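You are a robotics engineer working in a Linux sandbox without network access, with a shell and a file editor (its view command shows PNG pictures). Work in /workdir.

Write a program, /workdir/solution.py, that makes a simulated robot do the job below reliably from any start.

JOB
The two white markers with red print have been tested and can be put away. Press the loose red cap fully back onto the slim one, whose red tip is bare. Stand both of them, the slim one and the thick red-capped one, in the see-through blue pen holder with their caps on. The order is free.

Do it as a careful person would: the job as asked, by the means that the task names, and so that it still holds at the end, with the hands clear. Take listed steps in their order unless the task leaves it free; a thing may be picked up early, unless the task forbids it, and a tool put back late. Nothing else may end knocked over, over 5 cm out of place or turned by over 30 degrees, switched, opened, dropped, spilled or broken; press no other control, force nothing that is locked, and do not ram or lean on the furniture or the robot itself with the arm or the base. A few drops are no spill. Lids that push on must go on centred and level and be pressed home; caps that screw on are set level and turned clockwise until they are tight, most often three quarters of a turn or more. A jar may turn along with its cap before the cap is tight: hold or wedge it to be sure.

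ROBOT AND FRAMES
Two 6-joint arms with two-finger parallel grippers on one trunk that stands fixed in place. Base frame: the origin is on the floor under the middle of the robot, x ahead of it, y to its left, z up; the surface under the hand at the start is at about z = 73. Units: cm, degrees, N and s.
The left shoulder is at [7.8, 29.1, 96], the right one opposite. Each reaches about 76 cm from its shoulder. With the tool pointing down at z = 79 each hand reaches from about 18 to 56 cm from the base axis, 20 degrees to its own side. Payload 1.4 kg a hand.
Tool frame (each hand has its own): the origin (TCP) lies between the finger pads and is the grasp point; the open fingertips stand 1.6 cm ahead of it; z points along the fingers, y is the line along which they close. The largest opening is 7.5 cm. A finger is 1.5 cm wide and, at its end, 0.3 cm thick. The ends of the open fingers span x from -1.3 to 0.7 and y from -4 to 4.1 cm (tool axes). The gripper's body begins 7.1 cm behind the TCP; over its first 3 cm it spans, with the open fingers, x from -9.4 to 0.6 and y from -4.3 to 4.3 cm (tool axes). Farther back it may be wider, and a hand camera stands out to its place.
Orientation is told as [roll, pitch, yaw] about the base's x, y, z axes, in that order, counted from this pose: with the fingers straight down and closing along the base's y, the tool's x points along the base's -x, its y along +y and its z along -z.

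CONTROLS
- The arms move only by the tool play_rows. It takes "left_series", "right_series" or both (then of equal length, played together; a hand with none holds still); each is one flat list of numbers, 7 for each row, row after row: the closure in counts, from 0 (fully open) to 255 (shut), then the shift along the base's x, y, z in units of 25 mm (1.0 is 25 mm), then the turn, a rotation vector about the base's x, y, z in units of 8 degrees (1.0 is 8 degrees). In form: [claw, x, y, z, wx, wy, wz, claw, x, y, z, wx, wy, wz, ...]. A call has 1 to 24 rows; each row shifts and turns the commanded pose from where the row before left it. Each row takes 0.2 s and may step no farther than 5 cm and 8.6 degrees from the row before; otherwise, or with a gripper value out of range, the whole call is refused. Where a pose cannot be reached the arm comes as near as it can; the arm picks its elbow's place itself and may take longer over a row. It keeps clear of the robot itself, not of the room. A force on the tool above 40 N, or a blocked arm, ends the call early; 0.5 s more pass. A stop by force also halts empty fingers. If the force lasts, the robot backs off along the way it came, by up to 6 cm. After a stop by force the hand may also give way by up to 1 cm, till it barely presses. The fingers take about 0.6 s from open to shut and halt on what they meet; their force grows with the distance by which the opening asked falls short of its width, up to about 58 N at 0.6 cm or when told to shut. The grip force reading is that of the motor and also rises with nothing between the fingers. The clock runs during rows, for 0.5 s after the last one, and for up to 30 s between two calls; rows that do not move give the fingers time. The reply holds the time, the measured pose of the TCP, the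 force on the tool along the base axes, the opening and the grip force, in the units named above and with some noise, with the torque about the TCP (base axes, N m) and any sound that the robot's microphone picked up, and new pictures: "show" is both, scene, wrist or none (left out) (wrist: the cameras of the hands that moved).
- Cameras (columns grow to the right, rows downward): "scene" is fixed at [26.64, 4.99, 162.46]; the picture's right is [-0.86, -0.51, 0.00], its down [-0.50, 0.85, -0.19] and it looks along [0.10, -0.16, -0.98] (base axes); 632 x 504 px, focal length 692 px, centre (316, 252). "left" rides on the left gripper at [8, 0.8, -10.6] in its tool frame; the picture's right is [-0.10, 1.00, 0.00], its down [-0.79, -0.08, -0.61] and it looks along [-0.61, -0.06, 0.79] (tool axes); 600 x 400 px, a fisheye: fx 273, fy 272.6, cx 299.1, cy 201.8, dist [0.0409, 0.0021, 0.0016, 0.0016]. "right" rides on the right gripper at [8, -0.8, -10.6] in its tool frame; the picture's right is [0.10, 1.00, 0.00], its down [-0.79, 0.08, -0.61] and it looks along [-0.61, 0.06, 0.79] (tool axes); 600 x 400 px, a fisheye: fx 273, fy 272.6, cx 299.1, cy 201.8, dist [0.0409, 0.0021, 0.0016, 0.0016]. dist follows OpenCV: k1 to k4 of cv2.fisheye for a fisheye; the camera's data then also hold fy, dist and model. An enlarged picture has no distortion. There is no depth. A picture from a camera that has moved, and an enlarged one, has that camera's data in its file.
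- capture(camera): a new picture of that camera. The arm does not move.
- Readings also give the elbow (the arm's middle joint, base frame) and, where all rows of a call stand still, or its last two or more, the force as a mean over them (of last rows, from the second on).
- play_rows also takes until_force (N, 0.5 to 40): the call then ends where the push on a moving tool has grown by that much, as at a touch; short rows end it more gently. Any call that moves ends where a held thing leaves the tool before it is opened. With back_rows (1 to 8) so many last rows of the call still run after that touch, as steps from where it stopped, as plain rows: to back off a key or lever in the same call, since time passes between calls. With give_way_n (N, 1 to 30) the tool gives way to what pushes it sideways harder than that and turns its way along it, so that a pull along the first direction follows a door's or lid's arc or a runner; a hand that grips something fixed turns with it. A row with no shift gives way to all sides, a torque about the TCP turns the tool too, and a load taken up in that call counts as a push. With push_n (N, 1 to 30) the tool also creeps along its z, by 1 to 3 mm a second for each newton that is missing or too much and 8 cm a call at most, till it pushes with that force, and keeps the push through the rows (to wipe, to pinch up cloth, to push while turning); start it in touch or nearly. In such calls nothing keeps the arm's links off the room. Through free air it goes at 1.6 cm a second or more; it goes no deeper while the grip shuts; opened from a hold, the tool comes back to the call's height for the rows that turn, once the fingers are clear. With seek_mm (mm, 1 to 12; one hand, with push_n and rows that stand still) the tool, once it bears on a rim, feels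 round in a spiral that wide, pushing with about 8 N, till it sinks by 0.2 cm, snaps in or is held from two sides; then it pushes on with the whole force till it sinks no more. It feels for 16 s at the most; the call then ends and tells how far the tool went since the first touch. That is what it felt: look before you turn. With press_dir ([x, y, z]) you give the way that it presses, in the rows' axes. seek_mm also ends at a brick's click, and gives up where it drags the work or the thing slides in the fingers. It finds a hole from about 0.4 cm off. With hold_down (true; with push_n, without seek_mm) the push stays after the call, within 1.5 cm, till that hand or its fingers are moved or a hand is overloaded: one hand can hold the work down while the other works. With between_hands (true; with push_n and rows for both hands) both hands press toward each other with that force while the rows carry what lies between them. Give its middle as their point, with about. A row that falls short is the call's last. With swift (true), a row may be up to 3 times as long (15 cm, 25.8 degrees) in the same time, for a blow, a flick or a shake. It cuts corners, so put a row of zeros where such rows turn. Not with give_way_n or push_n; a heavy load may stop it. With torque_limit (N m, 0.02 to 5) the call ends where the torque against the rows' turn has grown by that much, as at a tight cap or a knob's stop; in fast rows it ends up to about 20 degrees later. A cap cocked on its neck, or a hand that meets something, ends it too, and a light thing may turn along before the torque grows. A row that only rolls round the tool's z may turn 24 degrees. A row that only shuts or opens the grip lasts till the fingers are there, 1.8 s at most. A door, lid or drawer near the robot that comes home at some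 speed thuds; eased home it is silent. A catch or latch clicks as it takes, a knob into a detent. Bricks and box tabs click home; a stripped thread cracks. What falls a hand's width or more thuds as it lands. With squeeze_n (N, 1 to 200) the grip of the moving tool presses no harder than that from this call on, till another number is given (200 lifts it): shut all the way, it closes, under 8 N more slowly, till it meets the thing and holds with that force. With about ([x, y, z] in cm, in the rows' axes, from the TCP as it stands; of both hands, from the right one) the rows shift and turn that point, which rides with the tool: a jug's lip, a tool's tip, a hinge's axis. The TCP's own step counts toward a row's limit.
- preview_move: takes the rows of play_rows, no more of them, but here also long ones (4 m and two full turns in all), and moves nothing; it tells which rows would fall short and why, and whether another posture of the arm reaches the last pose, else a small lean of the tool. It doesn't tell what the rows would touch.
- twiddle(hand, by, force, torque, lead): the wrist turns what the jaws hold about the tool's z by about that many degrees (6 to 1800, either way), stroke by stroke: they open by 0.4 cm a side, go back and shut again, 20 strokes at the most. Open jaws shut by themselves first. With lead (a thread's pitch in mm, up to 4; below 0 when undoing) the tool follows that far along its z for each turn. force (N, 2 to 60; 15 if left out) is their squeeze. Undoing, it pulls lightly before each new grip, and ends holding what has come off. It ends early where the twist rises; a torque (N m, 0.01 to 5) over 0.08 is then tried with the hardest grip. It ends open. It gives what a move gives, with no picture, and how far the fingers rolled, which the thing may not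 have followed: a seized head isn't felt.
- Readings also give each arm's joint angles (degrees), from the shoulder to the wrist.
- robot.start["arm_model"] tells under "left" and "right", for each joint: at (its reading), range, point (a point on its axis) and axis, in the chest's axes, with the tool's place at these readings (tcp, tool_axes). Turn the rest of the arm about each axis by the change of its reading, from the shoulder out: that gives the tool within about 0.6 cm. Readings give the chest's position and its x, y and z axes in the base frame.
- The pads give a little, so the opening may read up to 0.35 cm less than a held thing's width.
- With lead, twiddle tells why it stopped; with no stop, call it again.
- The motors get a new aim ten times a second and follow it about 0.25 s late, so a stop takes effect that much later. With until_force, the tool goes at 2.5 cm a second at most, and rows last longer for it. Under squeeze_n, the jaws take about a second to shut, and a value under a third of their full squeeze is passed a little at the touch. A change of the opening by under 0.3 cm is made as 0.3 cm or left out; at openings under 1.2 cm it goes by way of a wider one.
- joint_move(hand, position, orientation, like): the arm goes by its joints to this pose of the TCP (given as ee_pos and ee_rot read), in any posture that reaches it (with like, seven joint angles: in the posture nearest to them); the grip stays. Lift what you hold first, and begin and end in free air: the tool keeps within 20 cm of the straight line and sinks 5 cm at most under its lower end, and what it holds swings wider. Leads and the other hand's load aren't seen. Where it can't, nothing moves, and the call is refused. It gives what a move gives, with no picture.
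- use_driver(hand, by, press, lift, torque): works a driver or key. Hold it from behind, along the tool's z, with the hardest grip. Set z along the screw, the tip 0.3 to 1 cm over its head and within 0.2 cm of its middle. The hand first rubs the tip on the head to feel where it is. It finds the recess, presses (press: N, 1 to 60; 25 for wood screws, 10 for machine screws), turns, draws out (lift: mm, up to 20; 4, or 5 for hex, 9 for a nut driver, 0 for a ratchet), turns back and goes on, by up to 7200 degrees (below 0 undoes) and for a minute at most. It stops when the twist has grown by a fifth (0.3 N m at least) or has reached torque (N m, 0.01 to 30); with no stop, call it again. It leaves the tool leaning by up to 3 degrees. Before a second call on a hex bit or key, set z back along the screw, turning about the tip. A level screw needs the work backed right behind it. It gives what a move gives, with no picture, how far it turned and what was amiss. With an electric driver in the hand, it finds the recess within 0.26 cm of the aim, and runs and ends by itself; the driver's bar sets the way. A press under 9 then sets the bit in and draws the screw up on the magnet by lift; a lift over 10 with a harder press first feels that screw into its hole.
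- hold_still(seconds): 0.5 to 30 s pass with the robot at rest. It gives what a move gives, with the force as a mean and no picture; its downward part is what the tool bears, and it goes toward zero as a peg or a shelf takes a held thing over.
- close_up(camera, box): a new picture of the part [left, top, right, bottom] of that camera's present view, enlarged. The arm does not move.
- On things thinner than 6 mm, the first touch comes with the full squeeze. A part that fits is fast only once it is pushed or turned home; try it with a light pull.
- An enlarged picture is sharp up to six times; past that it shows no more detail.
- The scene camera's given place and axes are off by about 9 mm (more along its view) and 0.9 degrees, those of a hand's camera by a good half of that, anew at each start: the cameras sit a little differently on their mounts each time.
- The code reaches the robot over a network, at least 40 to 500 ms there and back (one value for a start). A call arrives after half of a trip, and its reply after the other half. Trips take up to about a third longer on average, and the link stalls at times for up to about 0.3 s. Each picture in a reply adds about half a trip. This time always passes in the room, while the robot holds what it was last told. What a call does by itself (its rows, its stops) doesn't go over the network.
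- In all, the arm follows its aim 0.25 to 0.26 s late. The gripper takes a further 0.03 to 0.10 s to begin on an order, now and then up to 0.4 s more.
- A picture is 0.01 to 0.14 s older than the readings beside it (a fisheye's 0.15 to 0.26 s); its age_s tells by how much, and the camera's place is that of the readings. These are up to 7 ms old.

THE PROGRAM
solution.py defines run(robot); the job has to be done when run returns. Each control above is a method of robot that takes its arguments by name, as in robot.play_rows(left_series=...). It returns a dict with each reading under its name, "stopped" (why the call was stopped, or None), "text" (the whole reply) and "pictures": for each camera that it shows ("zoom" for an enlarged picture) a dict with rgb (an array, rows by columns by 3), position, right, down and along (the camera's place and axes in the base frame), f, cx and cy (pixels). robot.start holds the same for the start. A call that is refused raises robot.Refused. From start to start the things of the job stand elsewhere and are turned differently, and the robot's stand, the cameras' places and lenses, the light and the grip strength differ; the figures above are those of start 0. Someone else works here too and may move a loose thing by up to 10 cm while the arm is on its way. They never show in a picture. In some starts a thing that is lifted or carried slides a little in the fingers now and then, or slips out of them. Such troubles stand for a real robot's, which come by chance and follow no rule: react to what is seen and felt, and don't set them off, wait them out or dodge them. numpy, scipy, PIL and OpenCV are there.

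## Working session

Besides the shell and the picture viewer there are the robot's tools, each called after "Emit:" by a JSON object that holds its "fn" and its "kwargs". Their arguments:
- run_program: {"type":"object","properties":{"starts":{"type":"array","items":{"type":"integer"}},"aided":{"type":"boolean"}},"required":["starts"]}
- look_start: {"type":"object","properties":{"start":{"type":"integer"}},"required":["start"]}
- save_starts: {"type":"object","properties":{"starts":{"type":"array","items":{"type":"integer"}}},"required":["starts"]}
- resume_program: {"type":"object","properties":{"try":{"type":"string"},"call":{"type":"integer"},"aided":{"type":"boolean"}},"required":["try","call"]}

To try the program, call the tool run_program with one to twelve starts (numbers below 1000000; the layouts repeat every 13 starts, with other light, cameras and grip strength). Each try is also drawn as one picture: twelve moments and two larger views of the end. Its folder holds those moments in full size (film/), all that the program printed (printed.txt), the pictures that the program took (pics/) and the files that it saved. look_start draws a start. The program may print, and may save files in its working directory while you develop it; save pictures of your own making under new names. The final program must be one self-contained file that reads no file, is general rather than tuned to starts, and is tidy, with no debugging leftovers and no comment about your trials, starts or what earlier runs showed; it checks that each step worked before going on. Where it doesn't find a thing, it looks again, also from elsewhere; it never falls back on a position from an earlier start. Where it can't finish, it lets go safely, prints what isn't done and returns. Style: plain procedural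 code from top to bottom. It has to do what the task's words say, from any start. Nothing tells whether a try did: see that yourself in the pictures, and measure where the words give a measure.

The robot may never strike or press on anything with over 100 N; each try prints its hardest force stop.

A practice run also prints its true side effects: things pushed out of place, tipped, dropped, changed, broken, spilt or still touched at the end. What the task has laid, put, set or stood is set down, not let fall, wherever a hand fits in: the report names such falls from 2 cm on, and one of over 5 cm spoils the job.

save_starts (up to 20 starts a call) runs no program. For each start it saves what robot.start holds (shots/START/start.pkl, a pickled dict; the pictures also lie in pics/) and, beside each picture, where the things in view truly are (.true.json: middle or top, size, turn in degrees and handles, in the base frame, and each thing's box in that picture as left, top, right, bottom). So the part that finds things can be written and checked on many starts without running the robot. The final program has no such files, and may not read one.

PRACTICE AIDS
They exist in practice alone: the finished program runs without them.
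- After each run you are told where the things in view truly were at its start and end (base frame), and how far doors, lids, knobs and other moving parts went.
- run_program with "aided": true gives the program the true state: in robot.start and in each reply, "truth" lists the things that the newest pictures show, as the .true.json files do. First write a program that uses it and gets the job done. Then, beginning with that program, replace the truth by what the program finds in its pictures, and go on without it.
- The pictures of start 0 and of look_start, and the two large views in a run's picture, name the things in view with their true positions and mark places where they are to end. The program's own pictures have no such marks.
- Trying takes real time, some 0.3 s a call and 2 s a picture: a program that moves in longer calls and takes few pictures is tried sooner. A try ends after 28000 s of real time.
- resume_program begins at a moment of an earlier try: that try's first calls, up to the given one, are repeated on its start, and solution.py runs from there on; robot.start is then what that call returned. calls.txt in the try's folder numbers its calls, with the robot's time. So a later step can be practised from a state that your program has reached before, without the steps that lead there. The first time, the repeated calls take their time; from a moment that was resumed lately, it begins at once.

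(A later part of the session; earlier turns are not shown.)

View /workdir/dev/a.png

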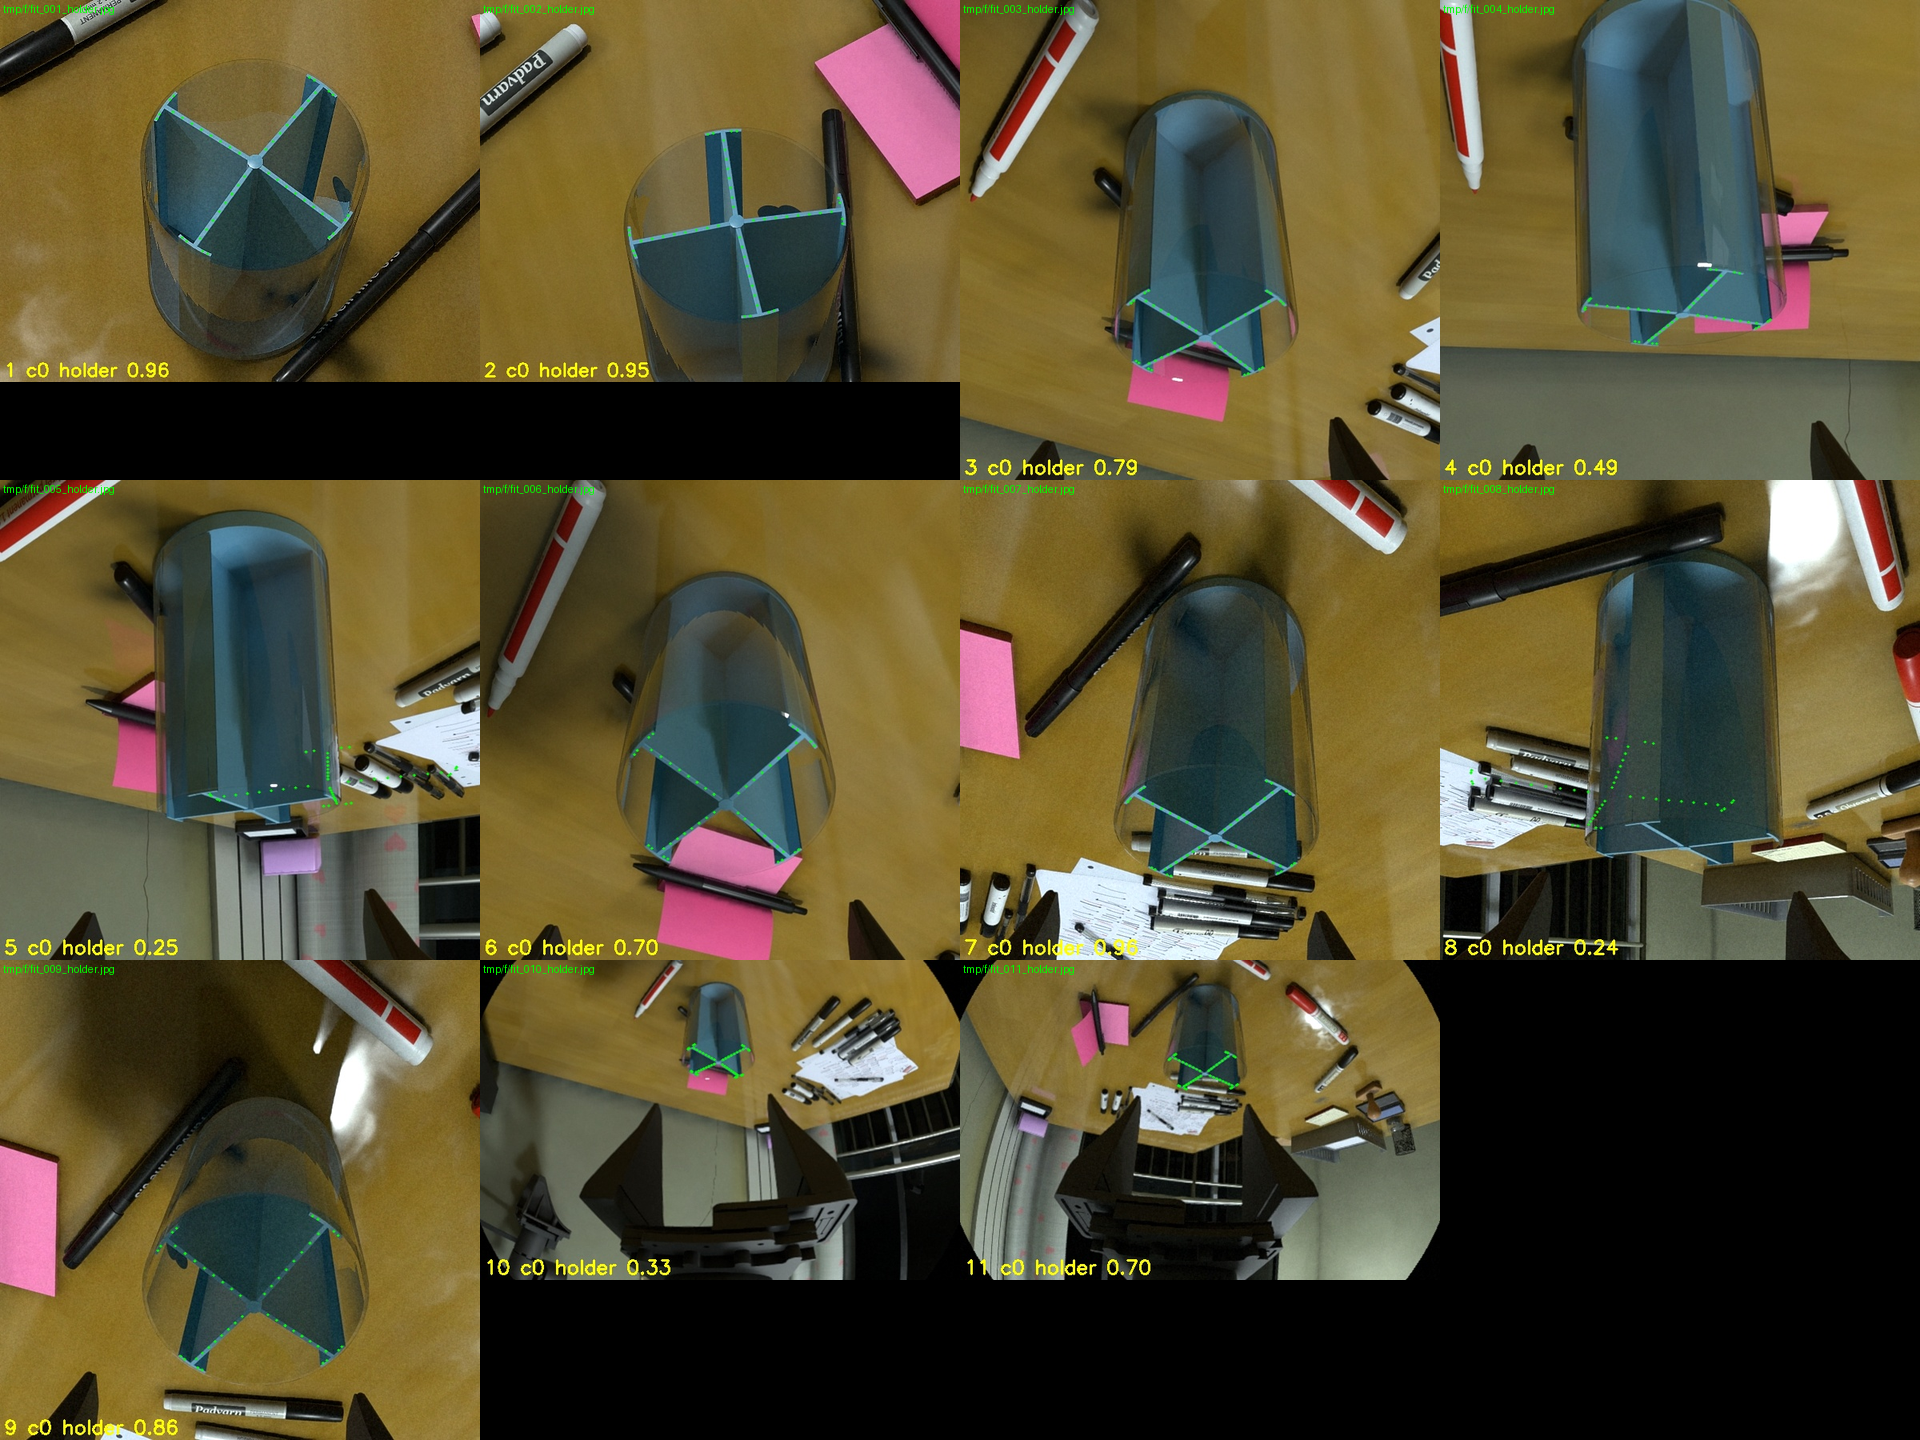

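View /workdir/dev/b.png

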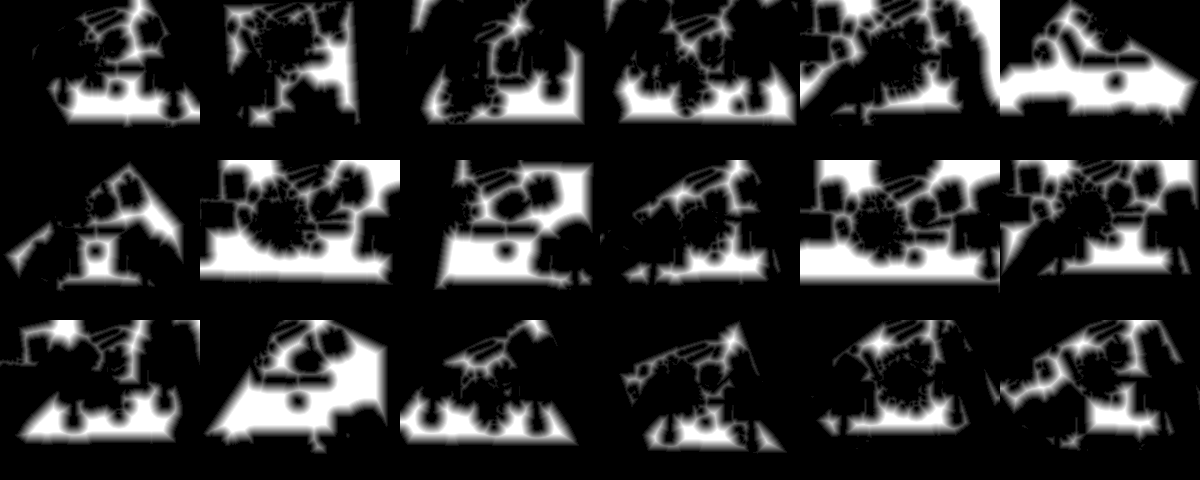

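```bash
cd /workdir && ls -la . src dev runs && cat src/a_base.py src/dbg.py
```

```text
.:
total 68
drwxr-xr-x  8 agent agent  4096 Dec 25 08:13 .
drwxr-xr-x 22 root  root   4096 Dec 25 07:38 ..
drwxr-xr-x  2 agent agent  4096 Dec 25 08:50 dev
drwxr-xr-x  2 agent agent  4096 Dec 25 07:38 pics
drwxr-xr-x 11 agent agent  4096 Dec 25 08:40 runs
drwxr-xr-x 20 agent agent  4096 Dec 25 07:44 shots
-rw-r--r--  1 agent agent 33302 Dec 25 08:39 solution.py
drwxr-xr-x  2 agent agent  4096 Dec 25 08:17 src
drwxr-xr-x  3 agent agent  4096 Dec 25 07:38 start0

dev:
total 10776
drwxr-xr-x 2 agent agent    4096 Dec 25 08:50 .
drwxr-xr-x 8 agent agent    4096 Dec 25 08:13 ..
-rw-r--r-- 1 agent agent 3163400 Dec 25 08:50 a.png
-rw-r--r-- 1 agent agent   93048 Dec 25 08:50 b.png
-rw-r--r-- 1 agent agent    1879 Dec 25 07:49 camerr.py
-rw-r--r-- 1 agent agent    1542 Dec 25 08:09 cappose.py
-rw-r--r-- 1 agent agent    1047 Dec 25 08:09 cappose2.py
-rw-r--r-- 1 agent agent     883 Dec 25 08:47 clear.py
-rw-r--r-- 1 agent agent     934 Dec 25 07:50 e1.py
-rw-r--r-- 1 agent agent    1506 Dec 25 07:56 e2.py
-rw-r--r-- 1 agent agent    4011 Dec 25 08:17 e3.py
-rw-r--r-- 1 agent agent    2668 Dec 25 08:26 e4.py
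-rw-r--r-- 1 agent agent    3742 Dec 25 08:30 e5.py
-rw-r--r-- 1 agent agent    4420 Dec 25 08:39 e6.py
-rw-r--r-- 1 agent agent    1046 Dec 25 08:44 edges.py
-rw-r--r-- 1 agent agent    1303 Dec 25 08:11 fing.py
-rw-r--r-- 1 agent agent    2042 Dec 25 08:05 fiterr.py
-rw-r--r-- 1 agent agent    1141 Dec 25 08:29 guard.py
-rw-r--r-- 1 agent agent    5868 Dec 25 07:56 lib0.py
-rw-r--r-- 1 agent agent 2611612 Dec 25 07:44 m0.png
-rw-r--r-- 1 agent agent 2537347 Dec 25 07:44 m1.png
-rw-r--r-- 1 agent agent 2508338 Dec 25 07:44 m2.png
-rw-r--r-- 1 agent agent    1058 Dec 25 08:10 maps.py
-rw-r--r-- 1 agent agent     499 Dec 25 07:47 mont.py
-rw-r--r-- 1 agent agent     259 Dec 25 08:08 pic.py
-rw-r--r-- 1 agent agent    1682 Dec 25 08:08 prof.py
-rw-r--r-- 1 agent agent     743 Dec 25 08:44 rect.py
-rw-r--r-- 1 agent agent     879 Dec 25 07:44 sum.py
-rw-r--r-- 1 agent agent     987 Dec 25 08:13 t1.py
-rw-r--r-- 1 agent agent    1088 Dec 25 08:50 t2.py

runs:
total 44
drwxr-xr-x 11 agent agent 4096 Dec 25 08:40 .
drwxr-xr-x  8 agent agent 4096 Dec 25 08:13 ..
drwxr-xr-x  4 agent agent 4096 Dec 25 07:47 002_start1
drwxr-xr-x  4 agent agent 4096 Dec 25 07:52 003_start1
drwxr-xr-x  4 agent agent 4096 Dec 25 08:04 004_start11
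drwxr-xr-x  4 agent agent 4096 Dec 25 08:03 004_start2
drwxr-xr-x  4 agent agent 4096 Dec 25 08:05 004_start3
drwxr-xr-x  4 agent agent 4096 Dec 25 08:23 005_start3
drwxr-xr-x  4 agent agent 4096 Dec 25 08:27 006_start2
drwxr-xr-x  4 agent agent 4096 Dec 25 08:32 007_start2
drwxr-xr-x  4 agent agent 4096 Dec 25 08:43 008_start2

src:
total 48
drwxr-xr-x 2 agent agent  4096 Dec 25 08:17 .
drwxr-xr-x 8 agent agent  4096 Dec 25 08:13 ..
-rw-r--r-- 1 agent agent  3714 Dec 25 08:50 a_base.py
-rw-r--r-- 1 agent agent 14533 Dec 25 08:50 b_vision.py
-rw-r--r-- 1 agent agent 11802 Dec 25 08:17 c_motion.py
-rw-r--r-- 1 agent agent  2099 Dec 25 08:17 d_look.py
-rw-r--r-- 1 agent agent  2817 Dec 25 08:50 dbg.py
"""Cap the slim red marker, then stand it and the thick red marker in the blue pen holder."""
import cv2
import numpy as np
from scipy.spatial.transform import Rotation

UP = np.array([0.0, 0.0, 1.0])
DOWN = np.diag([-1.0, 1.0, -1.0])
HANDS = ("left", "right")
JOINTS = [0, 1, 3, 4, 5, 6]
STIFFNESS = np.array([80.0, 80.0, 80.0, 10.0, 10.0, 10.0])  # N m / rad
DESK = 73.0
PLATE_EDGE, PLATE_TOP = 16.0, 84.0  # the plate that the arms stand on
RIGHT_LIMIT = -41.5  # the hands stay left of this, off the wall
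HOLDER_RADIUS, RIM, HOLDER_FLOOR = 4.45, DESK + 10.9, DESK + 0.4
SPOKES, SPOKE_LENGTH = np.array([0.0, 90.0, 174.3, 264.7]), 4.2  # the top edges of the holder's dividers
SHOULDER, CAP_LENGTH, NIB = 9.3, 4.3, 12.7  # slim marker, cm from its butt

# Round things as pieces (from, to, radius at from, radius at to, colour), butt or mouth first.
RED, PALE, EITHER = 0, 1, 2
SLIM_BODY = [(0.0, 0.45, 0.57, 0.57, PALE), (0.45, 8.7, 0.65, 0.65, EITHER), (8.7, SHOULDER, 0.65, 0.65, PALE)]
SHAPES = {
    "bare": SLIM_BODY + [(SHOULDER, 10.4, 0.48, 0.48, PALE), (10.4, 11.3, 0.48, 0.31, PALE),
                         (11.3, 11.83, 0.31, 0.3, PALE), (11.83, NIB, 0.14, 0.1, RED)],
    "slim": SLIM_BODY + [(SHOULDER, SHOULDER + CAP_LENGTH, 0.66, 0.61, RED)],
    "thick": [(0.0, 0.6, 0.76, 0.76, PALE), (0.6, 3.0, 0.83, 0.83, EITHER), (3.0, 9.4, 0.83, 0.83, PALE),
              (9.4, 13.85, 0.87, 0.81, RED)],
    "cap": [(0.0, CAP_LENGTH, 0.66, 0.61, RED)],
}
LENGTH = {name: pieces[-1][1] for name, pieces in SHAPES.items()}
RADIUS = {"bare": 0.65, "slim": 0.65, "thick": 0.85, "cap": 0.66}

state = {}


# ---------------------------------------------------------------- geometry

def unit(v):
    v = np.asarray(v, float)
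    return v / (np.linalg.norm(v, axis=-1, keepdims=True) + 1e-12)


def turn(axis, degrees):
    return Rotation.from_rotvec(unit(axis) * np.radians(degrees)).as_matrix()


def turn_vector(R):
    return np.degrees(Rotation.from_matrix(R).as_rotvec())


def heading(degrees):
    a = np.radians(degrees)
    return np.stack([np.cos(a), np.sin(a), np.zeros_like(a)], -1)


def azimuth(v):
    return float(np.degrees(np.arctan2(v[1], v[0])))


def angle(a, b):
    return float(np.degrees(np.arccos(np.clip(unit(a) @ unit(b), -1, 1))))


def across(v, axis):
    """The part of v that is square to the unit vector axis."""
    return v - axis * np.sum(v * axis, -1, keepdims=True)


def frame(axis, normal):
    """Columns: the axis, the normal made square to it, and the third direction."""
    normal = unit(across(np.asarray(normal, float), axis))
    return np.c_[axis, normal, np.cross(axis, normal)]


def aligning(a, b):
    """The least rotation that takes direction a to direction b."""
    return turn(np.cross(a, b) + 1e-12, angle(a, b))


def ramp(v, low, high):
    return np.clip((v - low) / (high - low), 0, 1)


def segment_distance(points, a, b):
    t = np.clip((points - a) @ (b - a) / ((b - a) @ (b - a) + 1e-9), 0, 1)
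    return np.linalg.norm(points - a - t[..., None] * (b - a), axis=-1)


def make_thing(name, foot, axis, score=1.0):
    return {"name": name, "foot": np.array(foot, float), "axis": unit(axis), "score": score}


def along(thing, s):
    return thing["foot"] + thing["axis"] * s


def middle(thing):
    return along(thing, LENGTH[thing["name"]] / 2)


def ends(thing):
    return [thing["foot"], along(thing, LENGTH[thing["name"]])]


def stands(thing):
    return abs(thing["axis"][2]) > 0.7


def to_base(thing, pose):
    return dict(thing, foot=pose[0] + pose[1] @ thing["foot"], axis=pose[1] @ thing["axis"])


def to_tool(thing, pose):
    return dict(thing, foot=pose[1].T @ (thing["foot"] - pose[0]), axis=pose[1].T @ thing["axis"])


np.set_printoptions(precision=2, suppress=True, linewidth=200)
VERBOSE = [0]
FITDIR = [""]
def debug(*a):
    print(f"[{state['reply']['time']:.0f}|{state.get('calls', 0)}]", *[np.round(x, 2) if isinstance(x, (float, np.floating)) else x for x in a])
def debug_count(reply=None):
    state["calls"] = state.get("calls", 0) + 1
    if reply is not None:
        state["truth"] = reply.get("truth", [])
def debug_reply(hand, r):
    debug_count()
    if r["stopped"]:
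        debug("STOP", r["stopped"])
    extra = [l for l in r["text"].split("\n") if not l.startswith(("time", "left_", "right_", "chest", "left joints", "right joints"))]
    if extra:
        debug("TEXT", extra, [k for k in r if not k.startswith(("time", "left_", "right_", "chest"))])
    if VERBOSE[0]:
        p, R = hand_pose(hand); pc, Rc = state["aim"][hand]
        debug("   ", hand, p, "lag", p - pc, turn_vector(R @ Rc.T), "F", np.array(r[hand + "_ft_force"]), "gap", r[hand + "_finger_gap"])
def debug_verbose(v):
    VERBOSE[0] = v
def show(t):
    return t and f"{t['name']} mid {middle(t)} axis {t['axis']} score {t['score']:.2f}"
def debug_fit(view, things, tag):
    im = np.ascontiguousarray(view["rgb"][:, :, ::-1]).copy()
    im = np.clip(im.astype(float) * min(2.0, 130 / view["level"]), 0, 255).astype(np.uint8)
    for t in things:
        if "top" in t:
            pts = t["top"] + cross_marks()[0] @ (Rotation.from_rotvec(np.radians([*t["tilt"], 0])).as_matrix() @ turn(UP, t["spin"])).T
        else:
            pr = outline(t["name"], 0.3)
            c = t["foot"] + pr[:, :1] * t["axis"]; d = unit(c - view["position"]); n = unit(np.cross(t["axis"], d)); f = np.cross(t["axis"], n)
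            away = np.where((pr[:, 5] > 0) | (pr[:, 3] * (d @ t["axis"]) > 0), 1, -1)
            pts = c + pr[:, 1:2] * (pr[:, 2:3] * n + (np.abs(pr[:, 3]) * away)[:, None] * f)
        for u, v in project(view, pts):
            if abs(u) < 5000 and abs(v) < 5000:
                cv2.circle(im, (int(u * 16), int(v * 16)), 18, (0, 255, 0), -1, cv2.LINE_AA, 4)
    n = FITDIR[1] = FITDIR[1] + 1
    cv2.putText(im, f"{n} c{state.get('calls', 0)} " + tag + " " + " ".join(f"{t['score']:.2f}" for t in things), (5, im.shape[0] - 8), 0, 0.8, (0, 255, 255), 2)
    cv2.imwrite(f"{FITDIR[0]}fit_{n:03d}_{tag}.jpg", im)
FITDIR.append(0)
def debug_truth(*names):
    for t in state.get("truth", []):
        if any(n in t["name"] for n in names) and "centre" in t and t["centre"][0] < 62 and "black" not in t["name"]:
            debug("TRUTH", t["name"], t["centre"], "yaw", t["yaw"], "tilt", t["tilt"])
def debug_save(tag, **more):
    import pickle
    keep = {k: v for k, v in state.items() if k not in ("robot", "view", "reply", "truth")}
    pickle.dump(dict(keep, **more), open(f"state_{state.get('calls', 0):03d}_{tag}.pkl", "wb"))
```

```bash
cd /workdir && cat src/b_vision.py
```

```text
# ---------------------------------------------------------------- pictures

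def camera_axes(view):
    return np.array([view["right"], view["down"], view["along"]], float)


def project(view, points):
    c = (np.asarray(points, float) - view["position"]) @ camera_axes(view).T
    x, y, z = c[..., 0], c[..., 1], c[..., 2]
    if view.get("model") == "fisheye":
        r = np.hypot(x, y) + 1e-9
        t = np.arctan2(r, z)
        k, t2 = view["dist"], t * t
        scale = t * (1 + t2 * (k[0] + t2 * (k[1] + t2 * (k[2] + t2 * k[3])))) / r
    else:
        scale = 1 / np.maximum(z, 1e-3)
    return np.stack([view["cx"] + view["f"] * scale * x, view["cy"] + view.get("fy", view["f"]) * scale * y], -1)


def on_plane(view, pixel, height):
    """Where the ray through a pixel meets the level plane at that height; None if it does not."""
    x, y = (pixel[0] - view["cx"]) / view["f"], (pixel[1] - view["cy"]) / view.get("fy", view["f"])
    ray = np.array([x, y, 1.0])
    if view.get("model") == "fisheye":
        r = np.hypot(x, y) + 1e-9
        t = r
        for _ in range(5):
            t = r / np.polyval([*view["dist"][::-1], 1], t * t)
        ray = np.array([x / r * np.sin(t), y / r * np.sin(t), np.cos(t)])
    ray = unit(ray @ camera_axes(view))
    if ray[2] > -0.2:
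        return None
    return view["position"] + ray * (height - view["position"][2]) / ray[2]


def in_picture(view, points, border=0):
    pixels = project(view, points)
    size = np.array(view["rgb"].shape[1::-1])
    return np.all((pixels >= border) & (pixels <= size - 1 - border), -1)


def make_view(picture):
    """A picture with its maps: 'kind' (red, pale, either), 'tone' (brightness, two hues), 'blue' and 'wood'."""
    view = dict(picture, position=np.array(picture["position"], float), blurred={})
    r, g, b = cv2.split(cv2.GaussianBlur(picture["rgb"].astype(np.float32), (0, 0), 0.6))
    wood = (b < 0.6 * g) & (r > 0.95 * g) & (r < 1.75 * g) & (r > 25)
    level = float(np.median(r[wood])) if wood.mean() > 0.03 else 90.0
    red = ramp((r - g - 0.6 * np.maximum(g - b, 0) - 1.8 * np.maximum(b - g, 0)) / (r + 12), 0.12, 0.34)
    pale = ramp(np.minimum(b, r * 1.25) / (np.maximum(r, b / 1.25) + 5), 0.45, 0.75) * ramp(g / level, 0.35, 0.7)
    pale *= (1 - red) * ramp(r / (g + 5), 1.65, 1.35)
    teal = ramp((b - r) / (b + 25), 0.05, 0.17) * ramp((g - r) / (b + 25), 0.02, 0.1) * ramp(g / (b + 1), 0.55, 0.68)
    view["kind"] = np.dstack([red, pale, np.minimum(red + pale, 1)])
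    view["tone"] = np.dstack([np.log(r + g + 25), 1.5 * np.log((b + 20) / (g + 20)), 1.5 * np.log((r + 20) / (g + 20))])
    view["blue"] = np.dstack([teal, np.log(15 + teal * b)])
    view["wood"] = wood.astype(np.float32)
    view["level"] = level
    return view


def pixel_size(view, point):
    """Centimetres to a pixel at that point."""
    offset = point - view["position"]
    if view.get("model") == "fisheye":
        return np.linalg.norm(offset) / view["f"]
    return abs(offset @ view["along"]) / view["f"]


def sample(view, maps, points, blur):
    """The values of these maps at points in space, blurred by so many pixels."""
    step = int(np.clip(np.round(2 * np.log2(max(blur, 0.1))), -2, 9))
    pixels = project(view, points).astype(np.float32)
    values = []
    for name in maps:
        if (name, step) not in view["blurred"]:
            view["blurred"][name, step] = cv2.GaussianBlur(view[name].astype(np.float32), (0, 0), 2 ** (step / 2))
        values.append(cv2.remap(view["blurred"][name, step], pixels[..., 0], pixels[..., 1], cv2.INTER_LINEAR,
                                borderMode=cv2.BORDER_REPLICATE))
    return values


def level_grid(xs, ys, height):
    x, y = np.meshgrid(xs, ys, indexing="ij")
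    return np.dstack([x, y, np.full(x.shape, height)])


def optimise(score, spread, bands, first, prior=0.004):
    """Maximise score(offsets, band) by narrowing a cloud of guesses, band by band."""
    rng = np.random.default_rng(0)
    spread = np.asarray(spread, float)
    n = len(spread)
    mean, root = np.zeros(n), np.eye(n)
    for i, band in enumerate(bands):
        for j in range(7 if i < len(bands) - 1 else 11):
            z = mean + rng.standard_normal((first if i + j == 0 else 220, n)) @ root.T
            z[0] = mean
            best = z[np.argsort(prior * np.sum(z * z, 1) - score(z * spread, band))[:24]]
            offsets = best - (mean if i + j else best[:6].mean(0))
            covariance = offsets.T @ offsets / len(best)
            if i + j:
                covariance = 0.75 * covariance + 0.25 * root @ root.T
            mean, root = best[:12 if i + j else 6].mean(0), np.linalg.cholesky(covariance + 1e-8 * np.eye(n))
        root = root * 1.5
    return mean * spread, float(score(mean[None] * spread, bands[-1])[0])


# ---------------------------------------------------------------- markers and the cap in a picture

def outline(name, spacing):
    """Probes on a shape's outline: s, radius, sideways part, part along the axis, colour, is a seam, weight."""
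    pieces = SHAPES[name]
    probes = []
    for s0, s1, r0, r1, colour in pieces:
        n = max(1, int(round((s1 - s0) / spacing)))
        weight = (s1 - s0) / n * (2 if r0 < 0.2 else 1)
        for t in (np.arange(n) + 0.5) / n:
            probes += [(s0 + t * (s1 - s0), r0 + t * (r1 - r0), side, 0, colour, 0, weight) for side in (-1, 1)]
    rims = [(0.0, pieces[0][2], -1, pieces[0][4], 0), (pieces[-1][1], pieces[-1][3], 1, pieces[-1][4], 0)]
    if len(pieces) > 1:
        rims.append((pieces[-1][0], pieces[-1][2], -1, RED, 1))
    for s, radius, way, colour, seam in rims:
        for a in np.radians([-40, -15, 15, 40]):
            probes.append((s, radius, np.sin(a), way * np.cos(a), colour, seam, 0.35 if radius < 0.2 or name == "cap" else 0.7))
    return np.array(probes)


def outline_scores(view, probes, feet, axes, band):
    """For each guess and each probe: is there an edge, with the thing's colour on its inner side?"""
    s, radius, side, end, colour, seam = (probes[:, i][None, :, None] for i in range(6))
    axes = axes[:, None]
    centres = feet[:, None] + axes * s
    rays = unit(centres - view["position"])
    sideways = unit(np.cross(axes, rays))
    facing = np.cross(axes, sideways)
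    away = np.where((seam > 0) | (end * np.sum(axes * rays, -1, keepdims=True) > 0), 1, -1)
    points = centres + radius * (side * sideways + np.abs(end) * away * facing)
    normals = side * sideways + end * np.cross(rays, sideways)
    pixel = pixel_size(view, centres[0].mean(0))
    band = max(band, 1.2 * pixel)
    depth = np.minimum(band, np.maximum(radius, 0.3 * np.abs(end)))
    inner, inner_tone = sample(view, ("kind", "tone"), points - normals * depth, 0.5 * band / pixel)
    outer, outer_tone = sample(view, ("kind", "tone"), points + normals * band, 0.5 * band / pixel)
    index, colour = np.arange(len(probes)), colour.ravel().astype(int)
    inner, outer = inner[:, index, colour], outer[:, index, colour]
    step = np.maximum(np.linalg.norm(inner_tone - outer_tone, axis=-1) - 0.08, 0)
    edge = step / (step + 0.25) * np.where(colour == RED, 0.7 * inner, 0.35 + 0.55 * inner)
    return edge + (1 - edge) * np.maximum(inner - outer, 0)


def fit_thing(view, guess, shift, swing, bands, normal=None, span=None):
    """Fit a shape to a picture, or only its part within span.

    shift: the spread of its place (cm) along its axis, along normal and square to both;
    swing: the spread of its axis (degrees) in the last two directions. normal is level if left out."""
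    name, axis = guess["name"], guess["axis"]
    span = span or (0, LENGTH[name])
    probes = outline(name, (span[1] - span[0]) / 26)
    keep = (probes[:, 0] >= span[0]) & (probes[:, 0] <= span[1])
    shown = keep & in_picture(view, guess["foot"] + probes[:, :1] * axis, 3)
    if probes[shown, 6].sum() < 0.4 * probes[keep, 6].sum():
        return dict(guess, score=0.0)
    probes = probes[shown]
    weights = probes[:, 6] / probes[:, 6].sum()
    pivot = weights @ probes[:, 0]
    if normal is None:
        normal = [0, 1, 0] if stands(guess) else np.cross(UP, axis)
    directions = frame(axis, normal).T

    def placed(x):
        axes = unit(axis + np.radians(x[:, 3:]) @ directions[1:])
        return along(guess, pivot) + x[:, :3] @ directions - pivot * axes, axes

    x, score = optimise(lambda x, band: outline_scores(view, probes, *placed(x), band) @ weights,
                        [*shift, *swing], bands, 1500 if max(shift) < 1 else 4000)
    feet, axes = placed(x[None])
    debug_fit(view, [make_thing(name, feet[0], axes[0], score)], name)
    return make_thing(name, feet[0], axes[0], score)


def red_spots(view, height):
    """Places at that height where the picture shows something red, the largest first."""
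    _, _, stats, centres = cv2.connectedComponentsWithStats((view["kind"][..., RED] > 0.55).astype(np.uint8))
    spots = []
    for i in 1 + np.argsort(-stats[1:, 4]):
        point = on_plane(view, centres[i], height)
        if point is not None and 12 < point[0] < 75 and abs(point[1]) < 50:
            if stats[i, 4] >= 2 and 0.06 < stats[i, 4] * pixel_size(view, point) ** 2 < 16:
                spots.append(point)
    return spots[:14]


def rough_guesses(view, name, standing):
    """Likely places of a thing on the desk, one for each red spot, the best first."""
    probes = outline(name, 0.7)
    weights = probes[:, 6] / probes[:, 6].sum()
    guesses = []
    for spot in red_spots(view, DESK + (CAP_LENGTH / 2 if standing else RADIUS[name])):
        if standing:
            feet = spot + level_grid(np.linspace(-1, 1, 9), np.linspace(-1, 1, 9), -CAP_LENGTH / 2).reshape(-1, 3)
            axes = np.tile(UP, (len(feet), 1))
        else:
            a, s, d = map(np.ravel, np.meshgrid(np.arange(0, 360, 5.0), np.arange(0.2, LENGTH[name], 0.6), [-0.2, 0.2]))
            axes = heading(a)
            feet = spot - axes * s[:, None] + heading(a + 90) * d[:, None]
        scores = outline_scores(view, probes, feet, axes, 0.4) @ weights
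        best = int(np.argmax(scores))
        guesses.append(make_thing(name, feet[best], axes[best], float(scores[best])))
    distinct = []
    for guess in sorted(guesses, key=lambda g: -g["score"]):
        if all(np.linalg.norm(middle(guess) - middle(other)) > 1.5 for other in distinct):
            distinct.append(guess)
    return distinct


# ---------------------------------------------------------------- the holder and the free desk in a picture

def blue_spots(view):
    """Places where the picture shows much of the holder's blue, the bluest first."""
    grid = level_grid(np.arange(15, 80, 0.5), np.arange(-45, 45, 0.5), RIM - 2)
    blue = sample(view, ["blue"], grid, 0.5)[0][..., 0] * in_picture(view, grid)
    density = cv2.GaussianBlur(blue, (0, 0), 4)
    peaks = np.argwhere((density == cv2.dilate(density, np.ones((17, 17)))) & (density > 0.05))
    return [grid[i, j] + 2 * UP for i, j in sorted(peaks, key=lambda at: -density[tuple(at)])[:3]]


def rough_cross(view, centre, reach):
    """The place and turn at which four thin blue lines meet best on the plane of the holder's rim."""
    cell = 0.125
    offsets = np.arange(-reach - 4, reach + 4, cell)
    grid = level_grid(centre[0] + offsets, centre[1] + offsets, RIM)
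    plane = sample(view, ["blue"], grid, 0.4 * cell / pixel_size(view, centre))[0][..., 1].copy()
    lines = ramp(cv2.morphologyEx(plane, cv2.MORPH_TOPHAT, np.ones((5, 5))), 0.04, 0.3) * in_picture(view, grid)
    lines = cv2.GaussianBlur(lines.astype(np.float32), (0, 0), 1.2)
    spokes = []
    for direction in heading(np.arange(0, 360, 5.0)):
        kernel = np.zeros((61, 61), np.float32)
        cells = np.round(30 + np.linspace(0.6, 3.7, 30)[:, None] * direction[:2] / cell).astype(int)
        np.add.at(kernel, tuple(cells.T), 1 / 30)
        spokes.append(np.sqrt(np.maximum(cv2.filter2D(lines, -1, kernel, borderType=cv2.BORDER_CONSTANT), 0)))
    scores = sum(np.roll(spokes, -int(round(a / 5)), 0) for a in SPOKES)
    k, i, j = np.unravel_index(np.argmax(scores), scores.shape)
    return grid[i, j], 5.0 * k


def cross_marks():
    """Points on the dividers' top edges, and the direction across the edge at each."""
    points, normals = [], []
    for a in SPOKES:
        for r in np.linspace(0.7, 3.8, 8):
            points.append(heading(a) * r)
            normals.append(heading(a + 90))
        for side in (-8, -5, 5, 8):
            points.append(heading(a + side) * SPOKE_LENGTH)
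            normals.append(heading(a + side))
    return np.array(points), np.array(normals)


def fit_holder(view, centre, reach, doubt):
    """The middle of the holder's rim and its turn. doubt: the spread of the camera's tilt (degrees)."""
    top, spin = rough_cross(view, centre, reach)
    points, normals = cross_marks()
    pixel, ray = pixel_size(view, top), unit(top - view["position"])
    best = None
    for quarter in (0, 90, 180, 270):
        def score(x, band):
            R = Rotation.from_rotvec(np.radians(x[:, 3:])).as_matrix() @ turn(UP, spin + quarter)
            on = (top + x[:, :3] @ np.array([[1, 0, 0], [0, 1, 0], ray]))[:, None] + points @ R.transpose(0, 2, 1)
            aside = normals @ R.transpose(0, 2, 1) * max(band, 1.8 * pixel)
            blur = 0.2 * band / pixel
            line, left, right = (sample(view, ["blue"], on + way * aside, blur)[0][..., 1] for way in (0, 1, -1))
            return np.tanh(4 * np.maximum(line - np.maximum(left, right), 0)).mean(1)

        x, value = optimise(score, [0.2, 0.2, 1.5, doubt, doubt, 3], [0.5, 0.3, 0.2], 800)
        if best is None or value > best["score"]:
            best = {"top": top + [x[0], x[1], 0] + ray * x[2], "spin": spin + quarter + x[5], "score": value,
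                    "tilt": x[3:5]}
    debug_fit(view, [best], "holder")
    return best


def free_desk(view, things):
    """For cells of half a centimetre, the distance to the nearest one that is neither bare desk nor one of these things."""
    wood = view["wood"].copy()
    for thing in things:
        a, b = project(view, ends(thing)).astype(int).tolist()
        cv2.line(wood, a, b, 1.0, int(3.4 / pixel_size(view, thing["foot"])))
    grid = level_grid(np.arange(0, 80, 0.5), np.arange(-50, 50, 0.5), DESK)
    bare = sample({**view, "wood": wood, "blurred": {}}, ["wood"], grid, 0.4 / pixel_size(view, grid[70, 100]))[0] > 0.5
    return 0.5 * cv2.distanceTransform((bare & in_picture(view, grid)).astype(np.uint8), cv2.DIST_L2, 5)
```

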